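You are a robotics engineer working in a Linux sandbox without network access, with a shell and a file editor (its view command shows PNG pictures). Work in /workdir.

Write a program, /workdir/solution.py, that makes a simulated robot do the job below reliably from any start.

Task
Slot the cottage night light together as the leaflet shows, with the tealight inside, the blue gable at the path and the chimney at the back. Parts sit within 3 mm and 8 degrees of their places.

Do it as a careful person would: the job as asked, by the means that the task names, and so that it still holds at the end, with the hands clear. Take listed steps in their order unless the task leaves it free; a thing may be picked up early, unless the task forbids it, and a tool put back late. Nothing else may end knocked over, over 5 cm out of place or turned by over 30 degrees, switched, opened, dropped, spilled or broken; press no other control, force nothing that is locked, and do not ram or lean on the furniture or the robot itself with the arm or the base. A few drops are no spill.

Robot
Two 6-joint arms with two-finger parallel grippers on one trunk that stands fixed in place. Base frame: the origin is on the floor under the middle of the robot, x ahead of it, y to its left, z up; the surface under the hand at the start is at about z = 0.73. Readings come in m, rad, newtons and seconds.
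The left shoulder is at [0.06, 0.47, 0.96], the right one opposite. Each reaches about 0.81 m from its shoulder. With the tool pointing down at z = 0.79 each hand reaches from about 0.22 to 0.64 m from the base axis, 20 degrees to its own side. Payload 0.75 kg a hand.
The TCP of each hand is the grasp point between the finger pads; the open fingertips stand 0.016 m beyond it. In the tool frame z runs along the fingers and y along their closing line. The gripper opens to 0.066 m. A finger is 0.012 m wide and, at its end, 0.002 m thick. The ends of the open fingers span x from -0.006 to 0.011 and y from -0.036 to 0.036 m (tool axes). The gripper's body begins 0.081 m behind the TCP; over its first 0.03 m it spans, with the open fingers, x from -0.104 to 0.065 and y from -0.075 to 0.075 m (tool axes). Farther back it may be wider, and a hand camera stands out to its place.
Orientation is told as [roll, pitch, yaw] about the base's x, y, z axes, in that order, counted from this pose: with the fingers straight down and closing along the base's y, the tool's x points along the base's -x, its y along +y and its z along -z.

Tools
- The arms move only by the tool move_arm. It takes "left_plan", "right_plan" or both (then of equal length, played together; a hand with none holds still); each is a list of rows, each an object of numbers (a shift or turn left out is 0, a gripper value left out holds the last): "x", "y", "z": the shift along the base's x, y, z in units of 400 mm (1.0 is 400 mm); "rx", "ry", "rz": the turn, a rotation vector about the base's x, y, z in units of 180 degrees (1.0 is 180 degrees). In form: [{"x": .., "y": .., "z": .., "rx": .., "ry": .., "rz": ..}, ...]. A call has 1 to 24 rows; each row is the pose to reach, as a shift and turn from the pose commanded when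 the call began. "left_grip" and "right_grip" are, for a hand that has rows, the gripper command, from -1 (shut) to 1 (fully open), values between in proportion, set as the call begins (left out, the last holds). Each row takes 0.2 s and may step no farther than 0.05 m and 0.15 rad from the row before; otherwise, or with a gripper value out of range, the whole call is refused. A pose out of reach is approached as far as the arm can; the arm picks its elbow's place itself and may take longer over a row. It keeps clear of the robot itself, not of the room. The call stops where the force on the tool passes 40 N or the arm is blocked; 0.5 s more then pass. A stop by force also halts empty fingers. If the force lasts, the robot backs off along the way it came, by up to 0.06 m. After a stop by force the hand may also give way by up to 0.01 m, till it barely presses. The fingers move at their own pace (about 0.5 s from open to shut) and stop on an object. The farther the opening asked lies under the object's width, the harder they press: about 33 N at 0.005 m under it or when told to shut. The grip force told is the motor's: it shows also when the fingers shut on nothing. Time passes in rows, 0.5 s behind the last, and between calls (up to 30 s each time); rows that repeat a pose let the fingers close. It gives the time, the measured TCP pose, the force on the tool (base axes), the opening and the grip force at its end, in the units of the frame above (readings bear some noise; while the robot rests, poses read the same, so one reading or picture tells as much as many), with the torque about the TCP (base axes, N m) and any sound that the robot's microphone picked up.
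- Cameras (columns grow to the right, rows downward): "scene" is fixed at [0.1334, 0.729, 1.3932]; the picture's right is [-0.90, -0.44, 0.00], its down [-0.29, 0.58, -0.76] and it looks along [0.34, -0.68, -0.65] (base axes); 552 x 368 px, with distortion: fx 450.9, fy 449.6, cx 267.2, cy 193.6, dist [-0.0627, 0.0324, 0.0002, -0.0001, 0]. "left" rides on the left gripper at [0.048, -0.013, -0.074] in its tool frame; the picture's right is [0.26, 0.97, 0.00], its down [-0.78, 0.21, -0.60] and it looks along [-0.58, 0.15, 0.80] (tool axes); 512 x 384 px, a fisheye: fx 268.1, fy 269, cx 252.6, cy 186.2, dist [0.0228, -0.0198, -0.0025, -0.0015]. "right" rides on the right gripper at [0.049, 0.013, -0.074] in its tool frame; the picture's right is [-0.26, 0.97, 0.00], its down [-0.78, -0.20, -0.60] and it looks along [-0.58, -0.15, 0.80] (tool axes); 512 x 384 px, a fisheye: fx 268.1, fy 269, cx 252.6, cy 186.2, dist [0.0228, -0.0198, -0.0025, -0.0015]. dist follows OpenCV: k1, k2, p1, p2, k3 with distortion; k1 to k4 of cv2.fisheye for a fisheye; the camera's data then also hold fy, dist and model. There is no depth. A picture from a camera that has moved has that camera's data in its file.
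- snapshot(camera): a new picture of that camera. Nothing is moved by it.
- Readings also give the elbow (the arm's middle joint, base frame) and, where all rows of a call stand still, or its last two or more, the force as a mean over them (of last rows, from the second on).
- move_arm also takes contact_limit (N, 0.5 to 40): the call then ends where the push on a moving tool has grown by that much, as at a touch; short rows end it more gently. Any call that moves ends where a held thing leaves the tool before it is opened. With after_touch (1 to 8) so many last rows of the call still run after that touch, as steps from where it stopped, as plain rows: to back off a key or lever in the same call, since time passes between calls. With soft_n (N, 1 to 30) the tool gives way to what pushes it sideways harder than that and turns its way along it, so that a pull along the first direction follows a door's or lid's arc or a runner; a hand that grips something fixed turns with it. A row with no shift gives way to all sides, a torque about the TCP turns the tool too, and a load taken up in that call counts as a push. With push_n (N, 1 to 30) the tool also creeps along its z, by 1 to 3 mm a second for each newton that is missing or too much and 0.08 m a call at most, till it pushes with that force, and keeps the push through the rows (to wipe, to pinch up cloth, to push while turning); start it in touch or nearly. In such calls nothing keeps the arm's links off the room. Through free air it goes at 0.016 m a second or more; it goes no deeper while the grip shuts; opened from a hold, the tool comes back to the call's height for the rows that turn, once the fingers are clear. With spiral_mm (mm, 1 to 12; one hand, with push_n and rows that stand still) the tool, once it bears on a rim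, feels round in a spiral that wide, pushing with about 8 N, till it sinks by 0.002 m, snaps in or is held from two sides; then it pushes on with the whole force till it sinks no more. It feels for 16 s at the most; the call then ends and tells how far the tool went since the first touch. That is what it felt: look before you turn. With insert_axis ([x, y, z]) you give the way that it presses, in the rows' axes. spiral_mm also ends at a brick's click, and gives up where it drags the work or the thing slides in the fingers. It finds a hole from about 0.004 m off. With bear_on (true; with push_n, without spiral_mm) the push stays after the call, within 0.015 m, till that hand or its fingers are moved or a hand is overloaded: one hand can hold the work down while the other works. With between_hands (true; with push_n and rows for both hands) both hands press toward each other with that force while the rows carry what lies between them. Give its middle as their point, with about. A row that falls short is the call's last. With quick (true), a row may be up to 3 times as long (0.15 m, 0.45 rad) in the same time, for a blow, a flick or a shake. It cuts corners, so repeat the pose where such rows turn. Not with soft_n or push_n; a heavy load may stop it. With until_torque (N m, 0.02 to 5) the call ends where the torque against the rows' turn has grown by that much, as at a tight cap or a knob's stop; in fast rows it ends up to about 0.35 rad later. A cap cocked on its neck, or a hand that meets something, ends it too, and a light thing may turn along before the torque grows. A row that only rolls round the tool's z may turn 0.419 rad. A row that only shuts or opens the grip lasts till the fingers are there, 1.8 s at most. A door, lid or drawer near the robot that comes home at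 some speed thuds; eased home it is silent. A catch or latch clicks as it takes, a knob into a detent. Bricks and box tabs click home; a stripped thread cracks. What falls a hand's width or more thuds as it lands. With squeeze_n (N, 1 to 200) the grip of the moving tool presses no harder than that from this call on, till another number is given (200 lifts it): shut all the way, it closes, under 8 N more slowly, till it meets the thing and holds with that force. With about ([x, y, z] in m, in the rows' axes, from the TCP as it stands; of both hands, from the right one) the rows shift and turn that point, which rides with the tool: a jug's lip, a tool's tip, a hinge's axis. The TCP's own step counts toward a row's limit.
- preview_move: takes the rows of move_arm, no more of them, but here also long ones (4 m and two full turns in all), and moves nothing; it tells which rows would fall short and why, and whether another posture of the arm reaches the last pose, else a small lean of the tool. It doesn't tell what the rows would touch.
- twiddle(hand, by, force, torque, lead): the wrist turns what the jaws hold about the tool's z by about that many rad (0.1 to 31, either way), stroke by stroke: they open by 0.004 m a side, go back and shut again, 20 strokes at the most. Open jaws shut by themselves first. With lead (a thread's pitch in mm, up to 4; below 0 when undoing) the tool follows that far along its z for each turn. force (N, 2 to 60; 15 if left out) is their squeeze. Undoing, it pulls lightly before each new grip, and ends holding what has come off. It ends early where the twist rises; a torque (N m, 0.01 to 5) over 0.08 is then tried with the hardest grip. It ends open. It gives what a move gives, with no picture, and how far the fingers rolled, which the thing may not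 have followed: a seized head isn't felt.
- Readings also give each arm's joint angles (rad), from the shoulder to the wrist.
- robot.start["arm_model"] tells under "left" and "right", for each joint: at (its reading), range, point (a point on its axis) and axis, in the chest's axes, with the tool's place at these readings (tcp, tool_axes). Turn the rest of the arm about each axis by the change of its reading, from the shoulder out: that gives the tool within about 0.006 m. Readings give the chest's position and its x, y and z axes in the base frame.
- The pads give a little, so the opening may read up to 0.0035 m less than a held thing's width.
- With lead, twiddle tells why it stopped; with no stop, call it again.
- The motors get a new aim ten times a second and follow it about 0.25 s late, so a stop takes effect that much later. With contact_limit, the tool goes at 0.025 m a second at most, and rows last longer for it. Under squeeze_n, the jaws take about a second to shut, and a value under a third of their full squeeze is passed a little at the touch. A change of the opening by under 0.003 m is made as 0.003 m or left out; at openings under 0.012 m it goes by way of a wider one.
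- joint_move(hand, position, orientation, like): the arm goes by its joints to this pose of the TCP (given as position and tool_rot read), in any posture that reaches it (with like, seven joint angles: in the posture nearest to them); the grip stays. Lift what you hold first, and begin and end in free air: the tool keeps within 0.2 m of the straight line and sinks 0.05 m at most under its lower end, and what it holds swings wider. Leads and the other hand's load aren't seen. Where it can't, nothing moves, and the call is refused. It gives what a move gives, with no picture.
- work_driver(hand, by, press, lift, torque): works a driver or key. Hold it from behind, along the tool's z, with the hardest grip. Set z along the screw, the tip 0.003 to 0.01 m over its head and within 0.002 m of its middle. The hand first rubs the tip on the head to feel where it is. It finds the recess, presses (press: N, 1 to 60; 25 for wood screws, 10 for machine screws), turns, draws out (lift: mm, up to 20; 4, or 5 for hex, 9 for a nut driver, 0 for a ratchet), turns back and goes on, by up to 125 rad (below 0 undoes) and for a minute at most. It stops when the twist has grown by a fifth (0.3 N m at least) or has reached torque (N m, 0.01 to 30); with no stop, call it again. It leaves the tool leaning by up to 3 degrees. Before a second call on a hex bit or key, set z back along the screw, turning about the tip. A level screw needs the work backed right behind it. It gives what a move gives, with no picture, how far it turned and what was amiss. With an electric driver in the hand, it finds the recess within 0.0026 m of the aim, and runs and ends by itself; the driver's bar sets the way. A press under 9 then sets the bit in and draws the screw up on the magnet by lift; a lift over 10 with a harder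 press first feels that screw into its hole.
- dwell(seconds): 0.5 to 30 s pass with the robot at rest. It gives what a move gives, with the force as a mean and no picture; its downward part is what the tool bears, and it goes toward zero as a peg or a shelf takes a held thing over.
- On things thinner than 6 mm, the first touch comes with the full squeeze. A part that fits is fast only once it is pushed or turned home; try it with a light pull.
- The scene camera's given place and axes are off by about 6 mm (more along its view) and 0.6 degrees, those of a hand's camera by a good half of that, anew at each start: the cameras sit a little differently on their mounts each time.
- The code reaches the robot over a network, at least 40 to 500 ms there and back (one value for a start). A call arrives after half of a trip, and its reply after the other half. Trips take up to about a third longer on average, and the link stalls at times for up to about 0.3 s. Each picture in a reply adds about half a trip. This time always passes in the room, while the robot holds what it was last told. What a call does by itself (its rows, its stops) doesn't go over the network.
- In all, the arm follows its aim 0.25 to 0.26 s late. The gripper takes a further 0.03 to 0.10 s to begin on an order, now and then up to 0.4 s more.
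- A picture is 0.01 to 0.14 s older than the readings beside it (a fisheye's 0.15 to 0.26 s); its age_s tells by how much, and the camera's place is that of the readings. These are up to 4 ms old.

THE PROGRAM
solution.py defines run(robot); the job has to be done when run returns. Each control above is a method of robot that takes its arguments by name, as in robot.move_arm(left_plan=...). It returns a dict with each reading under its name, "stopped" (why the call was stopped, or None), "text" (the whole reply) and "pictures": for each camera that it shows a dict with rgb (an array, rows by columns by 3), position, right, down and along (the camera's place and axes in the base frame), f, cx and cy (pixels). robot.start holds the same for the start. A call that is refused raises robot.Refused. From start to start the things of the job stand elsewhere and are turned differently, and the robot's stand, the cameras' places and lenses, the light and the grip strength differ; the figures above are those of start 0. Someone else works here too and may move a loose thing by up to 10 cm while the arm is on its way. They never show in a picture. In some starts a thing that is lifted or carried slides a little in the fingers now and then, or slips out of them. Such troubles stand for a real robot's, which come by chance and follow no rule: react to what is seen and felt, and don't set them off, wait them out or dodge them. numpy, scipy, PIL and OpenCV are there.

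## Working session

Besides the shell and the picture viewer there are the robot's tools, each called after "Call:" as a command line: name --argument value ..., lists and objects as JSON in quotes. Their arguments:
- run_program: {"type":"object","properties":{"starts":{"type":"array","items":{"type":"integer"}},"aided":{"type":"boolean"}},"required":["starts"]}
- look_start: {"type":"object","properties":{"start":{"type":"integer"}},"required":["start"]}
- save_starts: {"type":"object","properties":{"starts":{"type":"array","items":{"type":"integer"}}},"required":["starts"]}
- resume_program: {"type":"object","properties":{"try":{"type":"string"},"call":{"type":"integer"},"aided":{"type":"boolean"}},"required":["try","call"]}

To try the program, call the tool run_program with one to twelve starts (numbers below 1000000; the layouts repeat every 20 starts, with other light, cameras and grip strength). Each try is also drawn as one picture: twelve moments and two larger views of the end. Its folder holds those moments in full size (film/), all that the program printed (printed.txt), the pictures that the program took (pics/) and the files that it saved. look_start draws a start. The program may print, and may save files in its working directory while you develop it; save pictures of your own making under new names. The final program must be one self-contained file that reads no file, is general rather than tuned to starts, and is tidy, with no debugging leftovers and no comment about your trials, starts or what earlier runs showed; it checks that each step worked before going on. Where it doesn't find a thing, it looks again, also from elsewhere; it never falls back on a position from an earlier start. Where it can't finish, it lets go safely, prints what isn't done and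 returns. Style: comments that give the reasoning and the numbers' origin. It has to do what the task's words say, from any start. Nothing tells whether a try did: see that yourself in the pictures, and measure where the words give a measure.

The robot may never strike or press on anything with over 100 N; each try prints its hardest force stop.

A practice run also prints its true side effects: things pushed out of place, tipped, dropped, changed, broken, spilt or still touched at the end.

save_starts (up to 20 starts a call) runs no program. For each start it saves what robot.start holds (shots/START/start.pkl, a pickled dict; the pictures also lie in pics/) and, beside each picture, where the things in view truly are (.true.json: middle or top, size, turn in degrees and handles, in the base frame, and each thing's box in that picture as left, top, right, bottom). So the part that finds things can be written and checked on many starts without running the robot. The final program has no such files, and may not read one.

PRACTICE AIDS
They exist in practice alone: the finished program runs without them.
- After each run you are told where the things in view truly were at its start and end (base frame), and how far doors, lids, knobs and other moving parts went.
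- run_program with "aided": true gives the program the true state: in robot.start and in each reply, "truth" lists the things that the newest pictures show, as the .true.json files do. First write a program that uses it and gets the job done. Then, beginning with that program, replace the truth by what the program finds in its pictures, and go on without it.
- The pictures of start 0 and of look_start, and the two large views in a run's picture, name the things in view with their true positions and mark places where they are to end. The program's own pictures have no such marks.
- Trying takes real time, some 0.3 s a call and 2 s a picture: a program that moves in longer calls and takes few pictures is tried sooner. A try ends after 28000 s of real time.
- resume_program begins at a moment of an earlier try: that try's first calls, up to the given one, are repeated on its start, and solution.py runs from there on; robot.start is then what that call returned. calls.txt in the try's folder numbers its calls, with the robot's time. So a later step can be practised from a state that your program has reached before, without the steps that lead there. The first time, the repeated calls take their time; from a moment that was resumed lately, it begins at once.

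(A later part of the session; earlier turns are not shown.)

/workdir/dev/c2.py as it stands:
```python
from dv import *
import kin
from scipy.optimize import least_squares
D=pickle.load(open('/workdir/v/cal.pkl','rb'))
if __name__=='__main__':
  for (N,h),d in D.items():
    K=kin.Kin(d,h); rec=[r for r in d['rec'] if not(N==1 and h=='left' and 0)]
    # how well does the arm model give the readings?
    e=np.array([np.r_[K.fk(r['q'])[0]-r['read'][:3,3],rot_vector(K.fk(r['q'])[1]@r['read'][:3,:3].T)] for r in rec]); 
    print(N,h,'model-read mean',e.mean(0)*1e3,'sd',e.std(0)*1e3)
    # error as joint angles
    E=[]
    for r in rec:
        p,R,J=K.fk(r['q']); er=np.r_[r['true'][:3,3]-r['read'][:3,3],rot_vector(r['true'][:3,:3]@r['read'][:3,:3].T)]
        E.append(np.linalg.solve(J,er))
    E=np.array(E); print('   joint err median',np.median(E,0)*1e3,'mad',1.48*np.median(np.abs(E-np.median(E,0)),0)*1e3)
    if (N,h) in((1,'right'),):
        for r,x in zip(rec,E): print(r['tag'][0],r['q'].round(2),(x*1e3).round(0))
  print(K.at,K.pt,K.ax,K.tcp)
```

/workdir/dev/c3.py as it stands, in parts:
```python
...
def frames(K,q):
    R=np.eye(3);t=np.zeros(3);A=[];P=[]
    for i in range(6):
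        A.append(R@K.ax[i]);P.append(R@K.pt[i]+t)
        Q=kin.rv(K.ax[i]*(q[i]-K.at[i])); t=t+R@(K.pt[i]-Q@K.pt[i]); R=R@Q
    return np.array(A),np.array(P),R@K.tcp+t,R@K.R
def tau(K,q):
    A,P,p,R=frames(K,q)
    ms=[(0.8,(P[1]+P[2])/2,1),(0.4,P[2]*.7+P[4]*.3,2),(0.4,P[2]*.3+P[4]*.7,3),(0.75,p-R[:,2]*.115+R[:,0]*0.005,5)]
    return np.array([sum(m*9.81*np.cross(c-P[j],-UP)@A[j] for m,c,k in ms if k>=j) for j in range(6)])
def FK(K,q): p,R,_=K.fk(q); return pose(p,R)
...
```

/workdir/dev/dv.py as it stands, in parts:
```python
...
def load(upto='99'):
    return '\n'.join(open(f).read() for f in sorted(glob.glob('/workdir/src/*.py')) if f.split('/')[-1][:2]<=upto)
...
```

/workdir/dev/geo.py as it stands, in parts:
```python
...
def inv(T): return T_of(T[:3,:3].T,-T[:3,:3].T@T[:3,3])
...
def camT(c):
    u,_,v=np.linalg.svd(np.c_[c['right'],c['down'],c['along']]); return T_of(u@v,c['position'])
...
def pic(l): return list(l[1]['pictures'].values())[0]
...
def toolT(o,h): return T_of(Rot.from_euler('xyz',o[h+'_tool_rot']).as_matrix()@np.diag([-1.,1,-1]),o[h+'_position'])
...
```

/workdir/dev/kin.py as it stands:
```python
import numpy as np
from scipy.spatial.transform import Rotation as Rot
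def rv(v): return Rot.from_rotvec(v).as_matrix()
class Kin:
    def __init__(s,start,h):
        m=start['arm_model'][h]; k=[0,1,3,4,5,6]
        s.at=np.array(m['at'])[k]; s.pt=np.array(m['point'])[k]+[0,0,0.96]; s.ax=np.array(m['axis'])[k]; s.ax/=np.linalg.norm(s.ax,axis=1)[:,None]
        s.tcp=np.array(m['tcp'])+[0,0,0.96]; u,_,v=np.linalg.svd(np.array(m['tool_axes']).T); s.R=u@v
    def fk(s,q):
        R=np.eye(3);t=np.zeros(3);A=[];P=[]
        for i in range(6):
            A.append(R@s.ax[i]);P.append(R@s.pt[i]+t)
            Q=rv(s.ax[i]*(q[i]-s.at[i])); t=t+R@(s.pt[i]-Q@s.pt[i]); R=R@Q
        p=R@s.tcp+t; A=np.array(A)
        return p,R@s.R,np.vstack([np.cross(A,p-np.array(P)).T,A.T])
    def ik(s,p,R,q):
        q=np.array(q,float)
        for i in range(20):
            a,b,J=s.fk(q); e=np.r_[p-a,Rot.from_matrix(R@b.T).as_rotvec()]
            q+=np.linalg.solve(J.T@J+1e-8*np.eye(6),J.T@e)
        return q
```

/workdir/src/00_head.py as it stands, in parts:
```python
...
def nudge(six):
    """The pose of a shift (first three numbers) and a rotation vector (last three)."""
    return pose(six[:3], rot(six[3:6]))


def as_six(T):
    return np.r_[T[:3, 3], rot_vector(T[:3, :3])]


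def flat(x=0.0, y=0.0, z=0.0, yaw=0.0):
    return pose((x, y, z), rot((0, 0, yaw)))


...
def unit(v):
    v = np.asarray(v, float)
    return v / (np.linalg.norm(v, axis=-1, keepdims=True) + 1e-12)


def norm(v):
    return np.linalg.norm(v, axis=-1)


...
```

```bash
cd /workdir/dev; cat > c4.py <<'E'
from c3 import *
def adj(T):
    A=np.zeros((6,6)); R=T[:3,:3]; p=T[:3,3]; A[:3,:3]=A[3:,3:]=R; A[:3,3:]=np.array([[0,-p[2],p[1]],[p[2],0,-p[0]],[-p[1],p[0],0]])@R; return A
def design(N,h):
    d=D[N,h]; K=kin.Kin(d,h); rec=d['rec']; TB=d['TB']; M=d['M']; dq=np.zeros(6)
    if N==1: rec=[r for r in rec if h=='right' and r['tag']!='finger' or h=='left']
    for it in range(3):
        Y=[];G=[];Cv=[]
        for r in rec:
            q=r['q']+dq; T=FK(K,q)@inv(FK(K,r['q']))@r['read']; C=T@M; Y.append(as_six(inv(C)@r['true']@M))
            A,P,p,R=frames(K,q); J=adj(inv(C))@np.vstack([np.cross(P,A).T,A.T]); t=tau(K,q)
            Y[-1]=Y[-1]+J@dq
            links=[unit(P[2]-P[1]),unit(P[4]-P[2]),unit(p-P[4])]
            G.append(dict(dq=J,base=(adj(inv(C)@TB))[:,[0,1,2,5]],world=adj(inv(C)@flat(0.06,.47*(1 if h=='left' else -1),.9)),tool=adj(inv(M)),flex=J*t,lash=J*np.tanh(t/.05),gain=J*(q-[0,.5,1.2,0,1,0]),ecc=np.c_[J*np.sin(q),J*np.cos(q)],link=np.array([np.r_[C[:3,:3].T@l,0,0,0] for l in links]).T,
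               grav=np.c_[np.r_[C[:3,:3].T@UP,0,0,0]]))
            Cv.append(r['cov']*.3+J@J.T*.0005**2+np.diag([.0001]*3+[.0003]*3)**2)
        Y=np.array(Y); dq=solve(Y,G,Cv,dict(dq=30,base=[.4,.4,.3,5]))[0][:6]
    return Y,G,Cv,rec
def solve(Y,G,Cv,sig):
    X=np.array([np.hstack([g[k] for k in sig]) for g in G]); s=np.concatenate([np.ones(G[0][k].shape[1])*v for k,v in sig.items()])*1e-3
    W=np.array([np.linalg.inv(np.linalg.cholesky(c)) for c in Cv]); Xw=W@X; Yw=np.einsum('nij,nj->ni',W,Y); w=np.ones(len(Y))
    for i in range(10):
        H=np.einsum('n,nia,nib->ab',w,Xw,Xw)+np.diag(s**-2.); v=np.linalg.solve(H,np.einsum('n,nia,ni->a',w,Xw,Yw)); e=Yw-Xw@v; c=(e*e).sum(1); w=12/(6+c)
    return v,Y-X@v,6*np.log(1+c/6).sum()+.5*((v/s)**2).sum()+.5*np.linalg.slogdet(H*np.outer(s,s))[1],np.median(c)
if __name__=='__main__':
  DS={k:design(*k) for k in D}
  b=dict(dq=30,base=[.4,.4,.3,5],tool=[.3,.3,.3,2,2,2])
  for name,ex in [('base',{}),('flex',dict(flex=10)),('lash',dict(lash=5)),('gain',dict(gain=10)),('ecc',dict(ecc=10)),('link',dict(link=3)),('world',dict(world=[3,3,3,5,5,5])),('tool',dict(tool=[3,3,3,20,20,20])),('flex+lash',dict(flex=10,lash=5)),('flex+gain',dict(flex=10,gain=10)),('flex+world',dict(flex=10,world=[3,3,3,5,5,5])),('flex+tool',dict(flex=10,tool=[3,3,3,20,20,20])),('flex+link',dict(flex=10,link=3)),('all',dict(flex=10,lash=5,gain=10,link=3,world=[3,3,3,5,5,5],tool=[3,3,3,20,20,20]))]:
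    o=[solve(*DS[k][:3],{**b,**ex}) for k in DS]; print('%-12s'%name,np.array([x[2] for x in o]).round(0),np.array([x[3] for x in o]).round(1))
    if name in('flex+lash','all'):
        for x in o: print('    ',(x[0]*1e3).round(0).astype(int).tolist())
E
time python c4.py
```

```text
base         [328. 436. 544. 453. 289. 246.] [ 9.6  9.4 14.6  7.3 12.1  6.2]
flex         [334. 417. 546. 438. 295. 247.] [ 9.7  8.1 10.6  6.1 13.9  5.9]
lash         [334. 426. 539. 453. 292. 250.] [ 9.6  9.8 15.5  6.6 11.8  6. ]
gain         [343. 415. 547. 434. 299. 256.] [ 8.9  7.9 14.6  6.9 12.4  5.9]
ecc          [345. 413. 545. 440. 303. 260.] [ 9.1  7.1 11.2  6.9 12.8  5.4]
link         [311. 396. 547. 370. 262. 236.] [ 7.2 11.9 14.4  7.7 10.1  6.5]
world        [317. 265. 542. 230. 250. 215.] [ 8.5  3.9 11.   3.6  8.4  4.5]
tool         [322. 438. 548. 459. 282. 251.] [ 8.7  9.  12.9  7.1 11.6  6.5]
flex+lash    [334. 417. 546. 445. 293. 253.] [ 8.3  8.8 12.6  6.  11.5  5.9]
     [5, 8, -4, -26, 24, 37, 1, 1, 0, 4, -1, 0, 1, 1, 0, 0, 0, 0, -1, -8, -9, -1, 0, 0, 0, 1, 1, -1]
     [11, -9, 6, 4, -49, 36, 4, -3, -1, -4, -1, 0, 0, 1, -3, 0, 0, 1, 0, -2, -5, -1, 0, 0, 0, 1, -1, -3]
     [27, 1, -1, -61, -14, 17, 0, 0, 0, 4, -1, 0, 1, 0, 0, 0, 0, 0, -1, 5, 1, 0, 0, 0, 0, 0, -1, -3]
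     [-1, -11, 1, 24, -41, -6, 6, -4, -1, 30, -1, 0, 0, 0, -4, 0, 0, 0, 4, 4, -9, 0, 0, 0, 0, 0, 0, 0]
     [-17, -7, -1, 49, -10, 28, -2, -2, 0, 2, -1, 0, 1, 0, -2, 0, 0, 0, 2, 4, 5, 0, 0, 0, 0, 0, -2, -2]
     [0, 0, 1, 9, -16, -16, 1, -1, 0, -2, -1, 0, 0, 1, 0, 0, 0, 0, 0, -2, -5, 0, 0, 0, 0, 0, 0, 0]
flex+gain    [337. 418. 544. 433. 303. 259.] [ 9.1  7.7 11.9  6.2  9.6  5.4]
flex+world   [318. 258. 546. 231. 260. 221.] [ 7.2  3.3 10.7  3.1  8.1  4.5]
flex+tool    [331. 418. 544. 445. 283. 253.] [ 8.3  8.8 10.2  6.1 10.9  5.9]
flex+link    [321. 373. 543. 351. 264. 242.] [ 7.6 10.3 11.   7.3 11.   6. ]
all          [326. 273. 551. 245. 255. 235.] [7.2 2.8 9.8 3.  5.9 3.7]
     [3, 5, -10, -26, 24, 31, 0, 0, 0, 2, -1, 0, 1, 1, -1, -7, 0, 0, 1, -11, -5, 0, 0, 0, 0, 1, 1, 0, 1, 5, 3, -2, 2, 0, 0, 0, 1, 0, -2, 2, 3, 2, 0]
     [7, -12, -2, 2, -47, 22, 0, 0, 0, -4, -1, 0, 0, 1, -3, 12, 0, 2, -3, -1, -1, 0, 0, 0, 0, 0, 0, 0, 1, -5, 6, 2, 3, 0, 0, -2, 0, -6, -4, 1, -3, 8, 0]
     [24, -10, 3, -61, -14, 13, 0, 0, 0, 2, -1, 0, 1, 1, -1, -3, 0, 1, -3, 0, -1, 0, 0, 0, 0, 0, 0, -1, -1, -7, 0, 1, 0, -1, 1, -1, 1, -2, 0, 0, 5, 5, -1]
     [14, 8, -7, 25, -42, -4, 0, 0, 0, 17, -1, 0, 1, 0, -3, -2, 0, 0, 1, 2, 1, 0, 0, 0, 0, -1, 0, 2, -2, -1, 4, 0, 4, 0, 1, -1, 0, 0, -14, 2, -1, -1, 0]
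     [-16, 6, -10, 46, -10, 14, 0, 0, 0, 3, -1, 0, 1, 0, -3, -11, 0, 1, 1, -3, 0, 0, 0, 0, 0, 1, 0, 0, -3, -3, 2, 0, 0, 0, 1, 0, 1, -5, 3, 3, -5, 2, 0]
     [1, 4, -3, 12, -16, -8, 0, 0, 0, 0, -1, 0, 0, 1, 0, -7, 0, 1, -2, 0, 0, 0, 0, 0, 0, 0, 0, 0, -1, -5, 3, 1, 2, 0, 1, -2, 0, -2, -2, 1, -2, -4, 0]
real	0m1.171s
user	0m1.301s
sys	0m0.040s
```

```bash
cd /workdir/dev; cat > t1.py <<'E'
from c4 import *
b=dict(dq=30,base=[.4,.4,.3,5],tool=[.3,.3,.3,2,2,2],world=[8,8,8,8,8,8])
for k in D:
    Y,G,Cv,rec=design(*k); v,e,_,_=solve(Y,G,Cv,b); print(k,'dq',(v[:6]*1e3).round(0),'world',(v[-6:]*1e3).round(1),'res',(1.48*np.median(np.abs(e),0)*1e3).round(1),'vision sd',np.median([np.sqrt(np.diag(r['cov'])) for r in rec],0)*1e3)
    if k in((3,'left'),(1,'left')):
        for r,x,g in list(zip(rec,e,G))[:32]: print(r['tag'][0],int(r['t']),r['q'].round(1),(x*1e3).round(1),(np.linalg.solve(g['dq'],x)*1e3).round(0))
E
python t1.py
```

```text
(0, 'left') dq [  2.   5.  -5. -26.  23.  38.] world [ 0.3 -2.9  0.6  2.2  0.1 -0.2] res [0.5 0.9 0.9 2.7 1.6 2.3] vision sd [0.787 0.914 0.568 3.471 3.082 2.069]
(0, 'right') dq [  4.   2.  -6.   2. -49.  33.] world [-8.9 -3.1  1.  -1.1  5.9  0.3] res [0.4 0.5 0.5 2.3 2.1 1.4] vision sd [0.714 0.919 0.558 3.656 2.592 2.112]
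(1, 'left') dq [ 20.  -1.  -5. -61. -13.  16.] world [-2.8 -1.5 -0.6  2.3  3.1 -1.4] res [0.8 1.  0.9 3.6 3.9 3.3] vision sd [0.591 0.659 0.435 2.514 2.171 1.603]
f 4 [ 0.5 -0.   1.8  0.   1.4  0.5] [-0.9  2.2 -3.   2.3  4.6  2.3] [  3.   1. -13.  -2.  17.   4.]
f 6 [ 0.5 -0.   1.8  0.   1.4  0.5] [-0.9  1.8 -3.1  2.   4.8  2.5] [  4.   0. -12.  -3.  17.   5.]
f 8 [ 0.5 -0.   1.8  0.   1.4  0.5] [-1.4  3.2 -4.8  2.5  8.1  4.8] [  6.   1. -21.  -5.  28.   8.]
v 11 [ 1.   0.8  1.  -0.4  1.2  0.6] [ 0.  -0.3 -0.1 -1.2 -1.7  0.6] [ 0. -1.  3. -1. -3. -0.]
v 15 [ 0.6  0.4  1.6  0.1  0.9 -1.8] [ 0.6  0.7  0.3  3.  -2.9 -0.7] [ 2.  2. -5. -5.  5.  4.]
v 20 [0.9 0.6 1.1 0.2 1.2 1. ] [ 0.2 -0.2  0.3  0.5 -1.   1.3] [-0.  0.  1.  1. -1. -2.]
v 23 [ 0.7  0.3  1.8  0.4  0.4 -0.6] [-0.5 -0.5  0.3 -1.3 -0.5  2.9] [ 2.  1.  1. -4. -4.  2.]
a 25 [ 0.7  0.3  1.8  0.4  0.4 -0.6] [-0.2 -0.7  0.1 -2.3 -1.7  2.6] [ 1. -0.  3.  2. -5. -4.]
v 30 [ 1.   0.9  0.9 -0.6  1.3 -1.5] [ 0.5  0.1  0.7  2.7 -1.8  0.2] [ 0.  5. -7. -2.  4. -1.]
v 33 [ 1.1  0.9  1.1 -0.7  1.3 -3.1] [-0.4  0.   0.1  0.   1.2 -1.8] [-0. -1.  1. -0. -0.  2.]
v 34 [ 1.1  0.9  1.1 -0.7  1.3 -3.1] [-0.   0.1  0.2  0.2  0.3 -1.6] [ 0. -0.  2. -1. -1.  3.]
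v 35 [ 1.1  0.9  1.1 -0.7  1.3 -3.1] [-0.4 -0.4 -0.1 -0.6  1.  -0.1] [-1.  1. -3.  1.  1. -2.]
a 37 [ 1.1  0.9  1.1 -0.8  1.3 -3. ] [-0.5  0.1  0.2  1.1  1.1 -0.7] [-1. -2.  3. -0. -2.  1.]
v 44 [ 0.6  0.7  1.1  0.6  1.6 -1.7] [ 0.  -0.2  1.1  1.  -1.4  2.4] [ 2. -0.  2. -1. -3. -2.]
v 47 [ 1.   0.9  0.7 -0.3  1.7 -2.7] [ 0.5 -0.2  0.5  0.6 -1.  -2.5] [ 1.  3. -2. -2.  1.  2.]
v 50 [ 1.2  0.9  1.1 -0.6  1.3 -2.9] [-0.2  0.4 -0.6  1.   1.5 -1. ] [ 0. -2.  1.  0. -0.  2.]
a 52 [ 1.2  0.9  1.1 -0.6  1.3 -2.9] [-0.3  0.1 -0.4 -0.4  2.1  0.3] [-0. -1. -0.  2.  0. -1.]
v 53 [ 1.2  0.8  1.3 -0.8  1.  -3.1] [-1.2  1.  -0.7  2.6  5.2  0.5] [-1. -6.  5.  4. -4. -1.]
v 55 [ 1.3  0.7  1.5 -1.1  1.  -3.1] [-1.2  1.5 -1.1  4.2  4.8  2.8] [-1. -8.  5.  6. -5. -5.]
v 56 [ 1.3  0.7  1.5 -1.1  0.9 -3.1] [-0.8  1.7 -1.   3.2  4.5  1. ] [-0. -8.  7.  4. -4. -1.]
v 58 [ 1.2  1.2  0.5 -0.8  1.7 -2.6] [-0.2 -0.4  0.4 -0.9 -1.5  0.8] [-1. -1.  2.  0. -0. -1.]
a 61 [ 1.2  1.2  0.5 -0.8  1.7 -2.6] [-0.1 -0.4  0.  -0.9 -0.5 -1.3] [-1.  3. -6. -0.  3. -2.]
v 69 [ 0.8  0.8  1.1  0.   1.4 -2.9] [-0.  -0.9  0.2 -5.5 -0.5  0. ] [-1.  5. -8.  3.  8. -2.]
v 72 [ 1.2  1.   1.2 -1.1  1.3 -2.4] [-0.8  0.2 -0.3  0.9  2.5  0.8] [-0. -4.  5.  0. -3.  1.]
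v 75 [ 1.   0.3  2.2 -2.4  0.3 -2.5] [-3.2  1.3 -3.6 -0.  12.7  3.1] [  6. -16.  -3.  71. -22. -63.]
a 78 [ 1.   0.3  2.2 -2.4  0.3 -2.5] [ 0.1  0.4 -0.3  1.4 -0.3  3.7] [-1. -2.  0.  2. -4. -5.]
v 79 [ 1.1  0.3  2.2 -1.9  0.3 -3. ] [ 0.2  0.6 -0.5  2.7  1.5  2.2] [-1. -3.  1.  7. -5. -9.]
v 82 [ 0.9  0.3  1.9 -1.   0.5 -3. ] [ 0.5  0.4  0.9  2.  -1.5 -1.5] [ -0.   1.   4. -14.  -4.  14.]
v 84 [ 1.4  0.9  1.2 -1.   1.6 -2.5] [-2.6  0.7 -0.5  2.7  5.2  2.6] [  0. -11.  11.   1.  -6.   1.]
v 93 [ 0.8  0.4  2.3 -3.1  0.4 -2.3] [-2.4  3.9 -4.8  8.1 13.8  4. ] [  2. -26.   9.   1. -32.   5.]
v 94 [ 0.9  0.4  2.3 -3.1  0.4 -2.3] [-2.2  3.3 -4.1  2.9  9.4  1. ] [  3. -22.   9.   9. -21.  -2.]
v 95 [ 0.8  0.3  2.3 -3.   0.4 -2. ] [ 0.8 -0.1  0.5  0.7 -3.2  3.5] [-1.  3. -0. -5.  3. -1.]
(1, 'right') dq [ 24.   1.   2.  25. -41.  -6.] world [  6.9 -18.7   0.9  -0.5  -1.5   1.7] res [0.4 0.4 0.3 1.7 1.8 1.2] vision sd [0.866 0.775 0.331 2.634 2.687 1.87 ]
(3, 'left') dq [-20.   4.  -2.  47.  -9.  25.] world [-4.1  1.1  1.  -5.2  0.6  1.4] res [0.6 0.6 0.5 1.9 2.4 2.2] vision sd [0.838 0.935 0.431 3.483 2.9   2.219]
f 5 [ 0.5 -0.1  1.8  0.   1.4  0.5] [-0.1  3.1 -2.4  3.3  3.2  5.1] [ -2.   3. -16.  -2.  19.  -3.]
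f 7 [ 0.5 -0.1  1.8  0.   1.4  0.5] [ 0.4  2.3 -1.7  2.1  1.5  3.7] [ -2.   1. -10.  -1.  13.  -4.]
f 9 [ 0.5 -0.1  1.8  0.   1.4  0.5] [ 0.3  2.4 -2.8 -0.   3.1  5. ] [ -0.  -1. -12.  -4.  16.  -1.]
v 13 [ 1.1  0.9  0.8 -0.4  1.3  0.6] [-0.2  0.1 -0.4 -0.4 -1.1 -0.5] [ 1. -1.  2.  0. -1.  0.]
v 17 [ 0.7  0.5  1.5  0.1  0.9 -1.7] [ 0.1  0.1  0.1 -0.5 -1.2 -0.2] [-0.  0. -1.  1.  1. -1.]
v 22 [0.9 0.6 1.  0.2 1.3 1. ] [ 0.1  0.3  0.2  1.3 -0.3 -0.2] [-1.  0.  0.  2. -0. -2.]
v 25 [ 0.8  0.4  1.8  0.3  0.4 -0.4] [-0.3 -0.6 -0.1 -1.1 -0.2  1.6] [ 2. -0.  2. -2. -3.  2.]
a 28 [ 0.8  0.4  1.8  0.3  0.4 -0.4] [-0.2 -0.7 -0.  -2.4 -1.2  1.9] [ 1. -0.  3.  1. -5. -3.]
v 32 [ 1.1  1.   0.7 -0.6  1.4 -1.5] [ 0.7  0.3  0.2  0.5 -1.5 -0.3] [  0.   6. -12.   0.   7.  -3.]
v 36 [ 1.2  1.   0.8 -0.7  1.4 -3.1] [-0.   0.1  0.1  0.2 -0.3 -1.3] [ 0. -0.  1. -1. -0.  2.]
v 37 [ 1.2  1.   0.9 -0.7  1.4 -3.1] [ 0.1 -0.   0.3  1.2 -0.9 -2. ] [ 0. -0.  2. -2. -2.  3.]
v 38 [ 1.2  1.   0.9 -0.7  1.4 -3.1] [-0.   0.   0.1  1.4 -0.6 -1.7] [ 0. -1.  3. -2. -2.  3.]
a 41 [ 1.2  1.   0.9 -0.8  1.4 -3. ] [-0.1  0.3  0.3  1.8  0.5 -1.9] [ 0. -3.  6. -2. -4.  4.]
v 48 [ 0.6  0.7  1.   0.6  1.6 -1.6] [ 0.4 -0.3  0.4 -0.5 -4.6  1.1] [ 0.  3. -3.  1.  3. -3.]
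v 50 [ 0.8  1.1  0.2  0.2  2.  -2. ] [ 2.   0.3 -0.9 -1.4 -2.6 -0.7] [  -0.  167. -336.   18.  168.   39.]
v 58 [ 1.1  0.8  1.2 -0.7  1.2 -3.1] [-1.3  0.3 -0.2  1.2  5.   0.4] [-2. -4.  3.  3. -3. -1.]
v 59 [ 1.3  0.7  1.4 -1.   1.1 -3.1] [-1.5  1.2 -0.2  3.1  5.5  1.1] [-2. -7.  6.  4. -5. -2.]
v 61 [ 1.3  0.7  1.5 -1.   1.1 -3.1] [-1.3  1.6 -0.2  5.3  5.2  1.8] [-2. -9.  9.  3. -8. -1.]
v 63 [ 1.2  1.2  0.4 -0.7  1.8 -2.6] [-0.4 -0.   0.3  0.3  1.3  0.7] [-0. -8. 17.  2. -8.  5.]
a 66 [ 1.2  1.2  0.4 -0.7  1.8 -2.6] [-0.3  0.2  0.4 -0.1  2.7 -1.8] [ 0. -7. 14.  2. -6.  8.]
v 70 [ 1.4  0.5  2.  -1.8  0.9 -2.7] [-0.4  1.8 -0.5  4.   0.9 -0.1] [-0. -7.  7. -3. -3.  3.]
v 78 [ 1.2  1.   1.2 -1.   1.4 -2.5] [-0.4 -0.4  0.3 -1.2  1.4  0.6] [-1. -1.  1.  1. -1. -1.]
v 82 [ 1.   0.2  2.3 -2.1  0.4 -2.7] [-2.3  0.8 -1.1  2.9  6.9  2.5] [ -2.  -8.  -4.  30. -13. -31.]
a 84 [ 1.   0.2  2.3 -2.1  0.4 -2.7] [-2.   0.7 -1.   0.1  7.2  0.8] [ -0.  -7.  -4.  32.  -9. -29.]
v 85 [ 1.1  0.2  2.2 -1.8  0.4 -3. ] [-0.7  0.7 -0.8 -0.2  2.7  2.9] [  1.  -4.  -1.  22.  -2. -22.]
v 88 [ 0.9  0.3  1.8 -0.8  0.7 -3.1] [ 0.9 -0.7  0.4 -2.9 -4.3 -1.3] [ 3.  4. -2. -6.  5.  6.]
v 100 [ 0.8  0.3  2.3 -2.9  0.6 -2.3] [-1.5  0.5 -0.9 -0.5  4.3  3.5] [  3.  -7.  -1.  14. -12. -12.]
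v 102 [ 0.8  0.3  2.3 -3.1  0.5 -2.3] [-1.   0.7 -0.3  1.6  2.4  1.5] [-0. -5. -1.  1. -9. -1.]
v 111 [ 1.3  0.7  1.9 -1.7  0.9 -2.7] [ -4.2  -1.7 -10.4 -15.   17.9   6.7] [ 22. -10. -28.  80.   7. -62.]
v 130 [ 1.   0.4  2.3 -2.9  1.1 -2.3] [ 0.4 -0.1  0.5  1.4 -1.6  0.2] [-2.  2. -1. -5.  1.  1.]
v 135 [ 0.8  0.4  2.3 -3.1  1.  -2.3] [-0.8 -0.3  0.3  1.7  1.3  2.2] [ 1. -2. -3.  1. -8. -2.]
(3, 'right') dq [ -0.   9.  -2.  12. -17. -15.] world [-1.5 -1.5  0.1  1.6 -5.5 -0. ] res [0.4 0.5 0.3 2.2 2.  1. ] vision sd [0.675 0.797 0.343 2.843 2.53  1.715]
```

```bash
cd /workdir/dev
cat > t1.py <<'E'
from dv import *
import kin
for N in (0,5,9):
  st=pickle.load(open(f'/workdir/shots/{N}/start.pkl','rb'))
  print(st['chest position'],st['chest axes'])
  for h in('left','right'):
    K=kin.Kin(st,h); p,R,J=K.fk(np.zeros(6))
    from c3 import frames
    A,P,p,R=frames(K,np.zeros(6))
    if N==0: print(h,A.round(3).tolist(),P.round(4).tolist(),p,R.round(3).tolist())
    print(h,st[h+'_position'],st[h+'_tool_rot'],P[1],norm(P[2]-P[1]).round(4),norm(P[4]-P[2]).round(4),norm(p-P[4]).round(4))
print({k:(v if k!='rgb' else 0) for k,v in st['pictures']['left'].items()}); print([k for k in st])
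E
python t1.py; df -h /workdir | tail -1; du -sh ../runs/007_start0; ls ../runs/007_start0/pics | head -4; head -3 ../runs/007_start0/calls.txt | cut -c1-300
```

```text
[-0.0002, 0.0001, 0.9601] [[1.0, -0.0004, 0.0], [0.0004, 1.0, 0.0], [0.0, 0.0, 1.0]]
left [[0.0, 0.0, -1.0], [0.0, 1.0, 0.0], [0.0, 1.0, -0.0], [-0.0, 0.0, -1.0], [0.0, 1.0, 0.0], [-0.0, 0.0, -1.0]] [[0.06, 0.47, 0.912], [0.06, 0.47, 0.96], [0.1196, 0.47, 1.26], [0.1196, 0.47, 1.46], [0.1196, 0.47, 1.56], [0.1196, 0.4699, 1.6649]] [0.119 0.47  1.76 ] [[1.0, 0.001, -0.001], [-0.001, 1.0, -0.0], [0.001, 0.0, 1.0]]
left [0.3402, 0.0939, 1.0359] [0.014, 0.009, -0.006] [0.06 0.47 0.96] 0.3059 0.3 0.1997
right [[0.0, 0.0, 1.0], [0.0, 1.0, 0.0], [0.0, 1.0, 0.0], [0.0, 0.0, 1.0], [0.0, 1.0, -0.0], [0.0, 0.0, 1.0]] [[0.06, -0.47, 0.9119], [0.06, -0.47, 0.96], [0.1195, -0.47, 1.26], [0.1196, -0.47, 1.46], [0.1196, -0.47, 1.5601], [0.1197, -0.4699, 1.6648]] [ 0.12 -0.47  1.76] [[1.0, -0.001, -0.001], [0.001, 1.0, 0.0], [0.001, -0.0, 1.0]]
right [0.4184, -0.2359, 0.9715] [-0.009, 0.01, 0.002] [ 0.06 -0.47  0.96] 0.3059 0.3001 0.1997
[-0.0001, -0.0001, 0.9599] [[1.0, -0.0004, 0.0], [0.0004, 1.0, 0.0], [0.0, 0.0, 1.0]]
left [0.3873, 0.1538, 0.968] [0.011, 0.012, -0.005] [0.06 0.47 0.96] 0.3059 0.3 0.1997
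right [0.3216, -0.1447, 1.0255] [-0.012, 0.009, 0.003] [ 0.06 -0.47  0.96] 0.3059 0.3001 0.1998
[0.0001, -0.0001, 0.9601] [[1.0, 0.0, 0.0], [0.0, 1.0, 0.0], [0.0, 0.0, 1.0]]
left [0.4046, 0.2862, 1.059] [0.005, 0.014, -0.002] [0.06 0.47 0.96] 0.3059 0.2999 0.1997
right [0.2828, -0.0568, 1.0563] [-0.014, 0.007, 0.005] [ 0.06 -0.47  0.96] 0.3058 0.3001 0.1998
{'position': array([0.356, 0.273, 1.133]), 'right': array([-0.254,  0.967,  0.009]), 'down': array([0.784, 0.2  , 0.588]), 'along': array([ 0.567,  0.156, -0.809]), 'f': 268.1, 'cx': 252.6, 'cy': 186.2, 'fy': 269.0, 'dist': array([ 0.023, -0.02 , -0.003, -0.002]), 'model': 'fisheye', 'age_s': 0.205, 'rgb': 0}
['stopped', 'text', 'time_s', 'left_position', 'left_tool_rot', 'left_contact_force', 'left_wrist_torque', 'left_opening', 'left_grasp_force', 'left_joint angles', 'left_elbow', 'right_position', 'right_tool_rot', 'right_contact_force', 'right_wrist_torque', 'right_opening', 'right_grasp_force', 'right_joint angles', 'right_elbow', 'chest position', 'chest axes', 'pictures', 'arm_model']
/dev/vda        252G  1.8G   80G   3% /
86M	../runs/007_start0
000_left.json
000_left.png
000_right.json
000_right.png
1 1.8 s move_arm
2 3.0 s move_arm
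3 4.8 s move_arm
```

```bash
cd /workdir/dev; cat > t1.py <<'E'
from dv import *
import kin
np.set_printoptions(precision=5)
for N in (0,1):
  d=f'/workdir/runs/007_start{N}'; L=pickle.load(open(d+'/log.pkl','rb')); st=pickle.load(open(d+'/start.pkl','rb'))
  for h in('left','right'):
    LL=[l for l in L if h in l[1]['pictures']]; K=kin.Kin(st,h)
    X=np.array([as_six(inv(toolT(l[2],h))@camT(pic(l))) for l in LL]); print(N,h,np.median(X,0),(X.std(0)*1e3).round(2))
    # is the camera's pose a plain function of the quantised joints?
    M=nudge(np.median(X,0)); E=[];E2=[]
    for l in LL:
        q=np.array(l[2][h+'_joint angles'])[[0,1,3,4,5,6]]; T=camT(pic(l))@inv(M); E.append(K.ik(T[:3,3],T[:3,:3],q)-q); T=toolT(l[2],h); E2.append(K.ik(T[:3,3],T[:3,:3],q)-q)
    print('   ',(np.median(np.abs(E),0)*1480).round(2),(np.median(np.abs(E2),0)*1480).round(2))
print(pic(LL[5])['position'],pic(LL[5])['right'],list(LL[5][1]),LL[5][1]['text'][:600]); print(LL[5][2]['text'])
for l in LL[:3]: print(pic(l)['position'],pic(l)['along'],l[2]['right_position'],l[2]['right_tool_rot'],l[2]['right_joint angles'])
E
python t1.py
```

```text
0 left [ 0.04815 -0.01292 -0.0743  -0.54403 -0.41843  1.26401] [0.59 0.59 0.37 0.86 0.83 0.84]
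    [1.73 1.36 2.3  1.17 2.31 2.11] [0.56 0.9  1.26 1.19 1.38 1.61]
0 right [ 0.04868  0.01291 -0.07411 -0.44845 -0.58245  1.75902] [0.55 0.43 0.54 0.97 0.72 0.66]
    [0.78 3.58 6.69 0.85 3.91 1.28] [1.11 1.1  0.89 1.   1.15 0.73]
1 left [ 0.04863 -0.01328 -0.07357 -0.54363 -0.41921  1.264  ] [0.79 0.6  0.41 1.24 0.94 1.02]
    [1.28 3.17 7.   1.29 3.6  3.47] [0.88 0.73 1.15 1.58 0.96 1.28]
1 right [ 0.04868  0.01313 -0.07447 -0.44838 -0.58282  1.75908] [0.53 0.35 0.22 0.97 0.86 0.72]
    [1.38 1.88 3.08 0.9  2.13 1.16] [0.7  0.93 1.11 0.94 1.36 0.91]
[ 0.4627 -0.1626  1.023 ] [-0.6054 -0.7728 -0.1905] ['stopped', 'text', 'taken', 'truth', 'pictures'] taken
time_s: 148.9
left_position: [0.4614, 0.4033, 0.9574]
left_tool_rot: [-0.381, 0.159, 0.616]
left_contact_force: [2.9, -0.4, -1.6]
left_mean force: [3.38, -0.1, -1.53]
left_wrist_torque: [0.03, -0.07, 0.0]
left_opening: 0.0657
left_grasp_force: 0.1
left_joint angles: [-0.028, 0.147, 0.0, 1.792, 0.443, 1.152, 0.445]
left_elbow: [0.1629, 0.4729, 1.248]
right_position: [0.4583, -0.1376, 0.9368]
right_tool_rot: [-0.099, 0.41, 2.679]
right_contact_force: [0.8, 2.5, -4.4]
right_mean force: [0.47, 0.0, -5.22]
right_wrist_torque: [-0.15, 0.03, -0.09]
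right_opening: 0.0659
right_grasp_force: 0.1
right_joint angles: [0.833, 0.456, 0.0, 1.4, -0.408, 1.103, -1.716]
right_elbow: [0.1849, -0.3331, 1.2033]
right joints allow a turn about the tool's z of: [4.712, -1.222]
chest position: [-0.0001, -0.0001, 0.96]
chest axes: [[1.0, 0.0, 0.0], [0.0, 1.0, 0.0], [0.0, 0.0, 1.0]]
[ 0.3108 -0.3073  1.0768] [ 0.5753 -0.149  -0.8043] [0.36, -0.3198, 1.0022] [0.004, 0.002, 0.0] [0.461, -0.059, 0.0, 1.834, 0.005, 1.367, 0.459]
[ 0.3107 -0.3074  1.0767] [ 0.5753 -0.1492 -0.8043] [0.3599, -0.3199, 1.002] [0.004, 0.002, 0.0] [0.461, -0.059, 0.0, 1.836, 0.005, 1.367, 0.459]
[ 0.3107 -0.3074  1.0766] [ 0.5755 -0.1492 -0.8041] [0.3599, -0.3199, 1.002] [0.004, 0.002, 0.0] [0.461, -0.059, 0.0, 1.836, 0.005, 1.367, 0.459]
```

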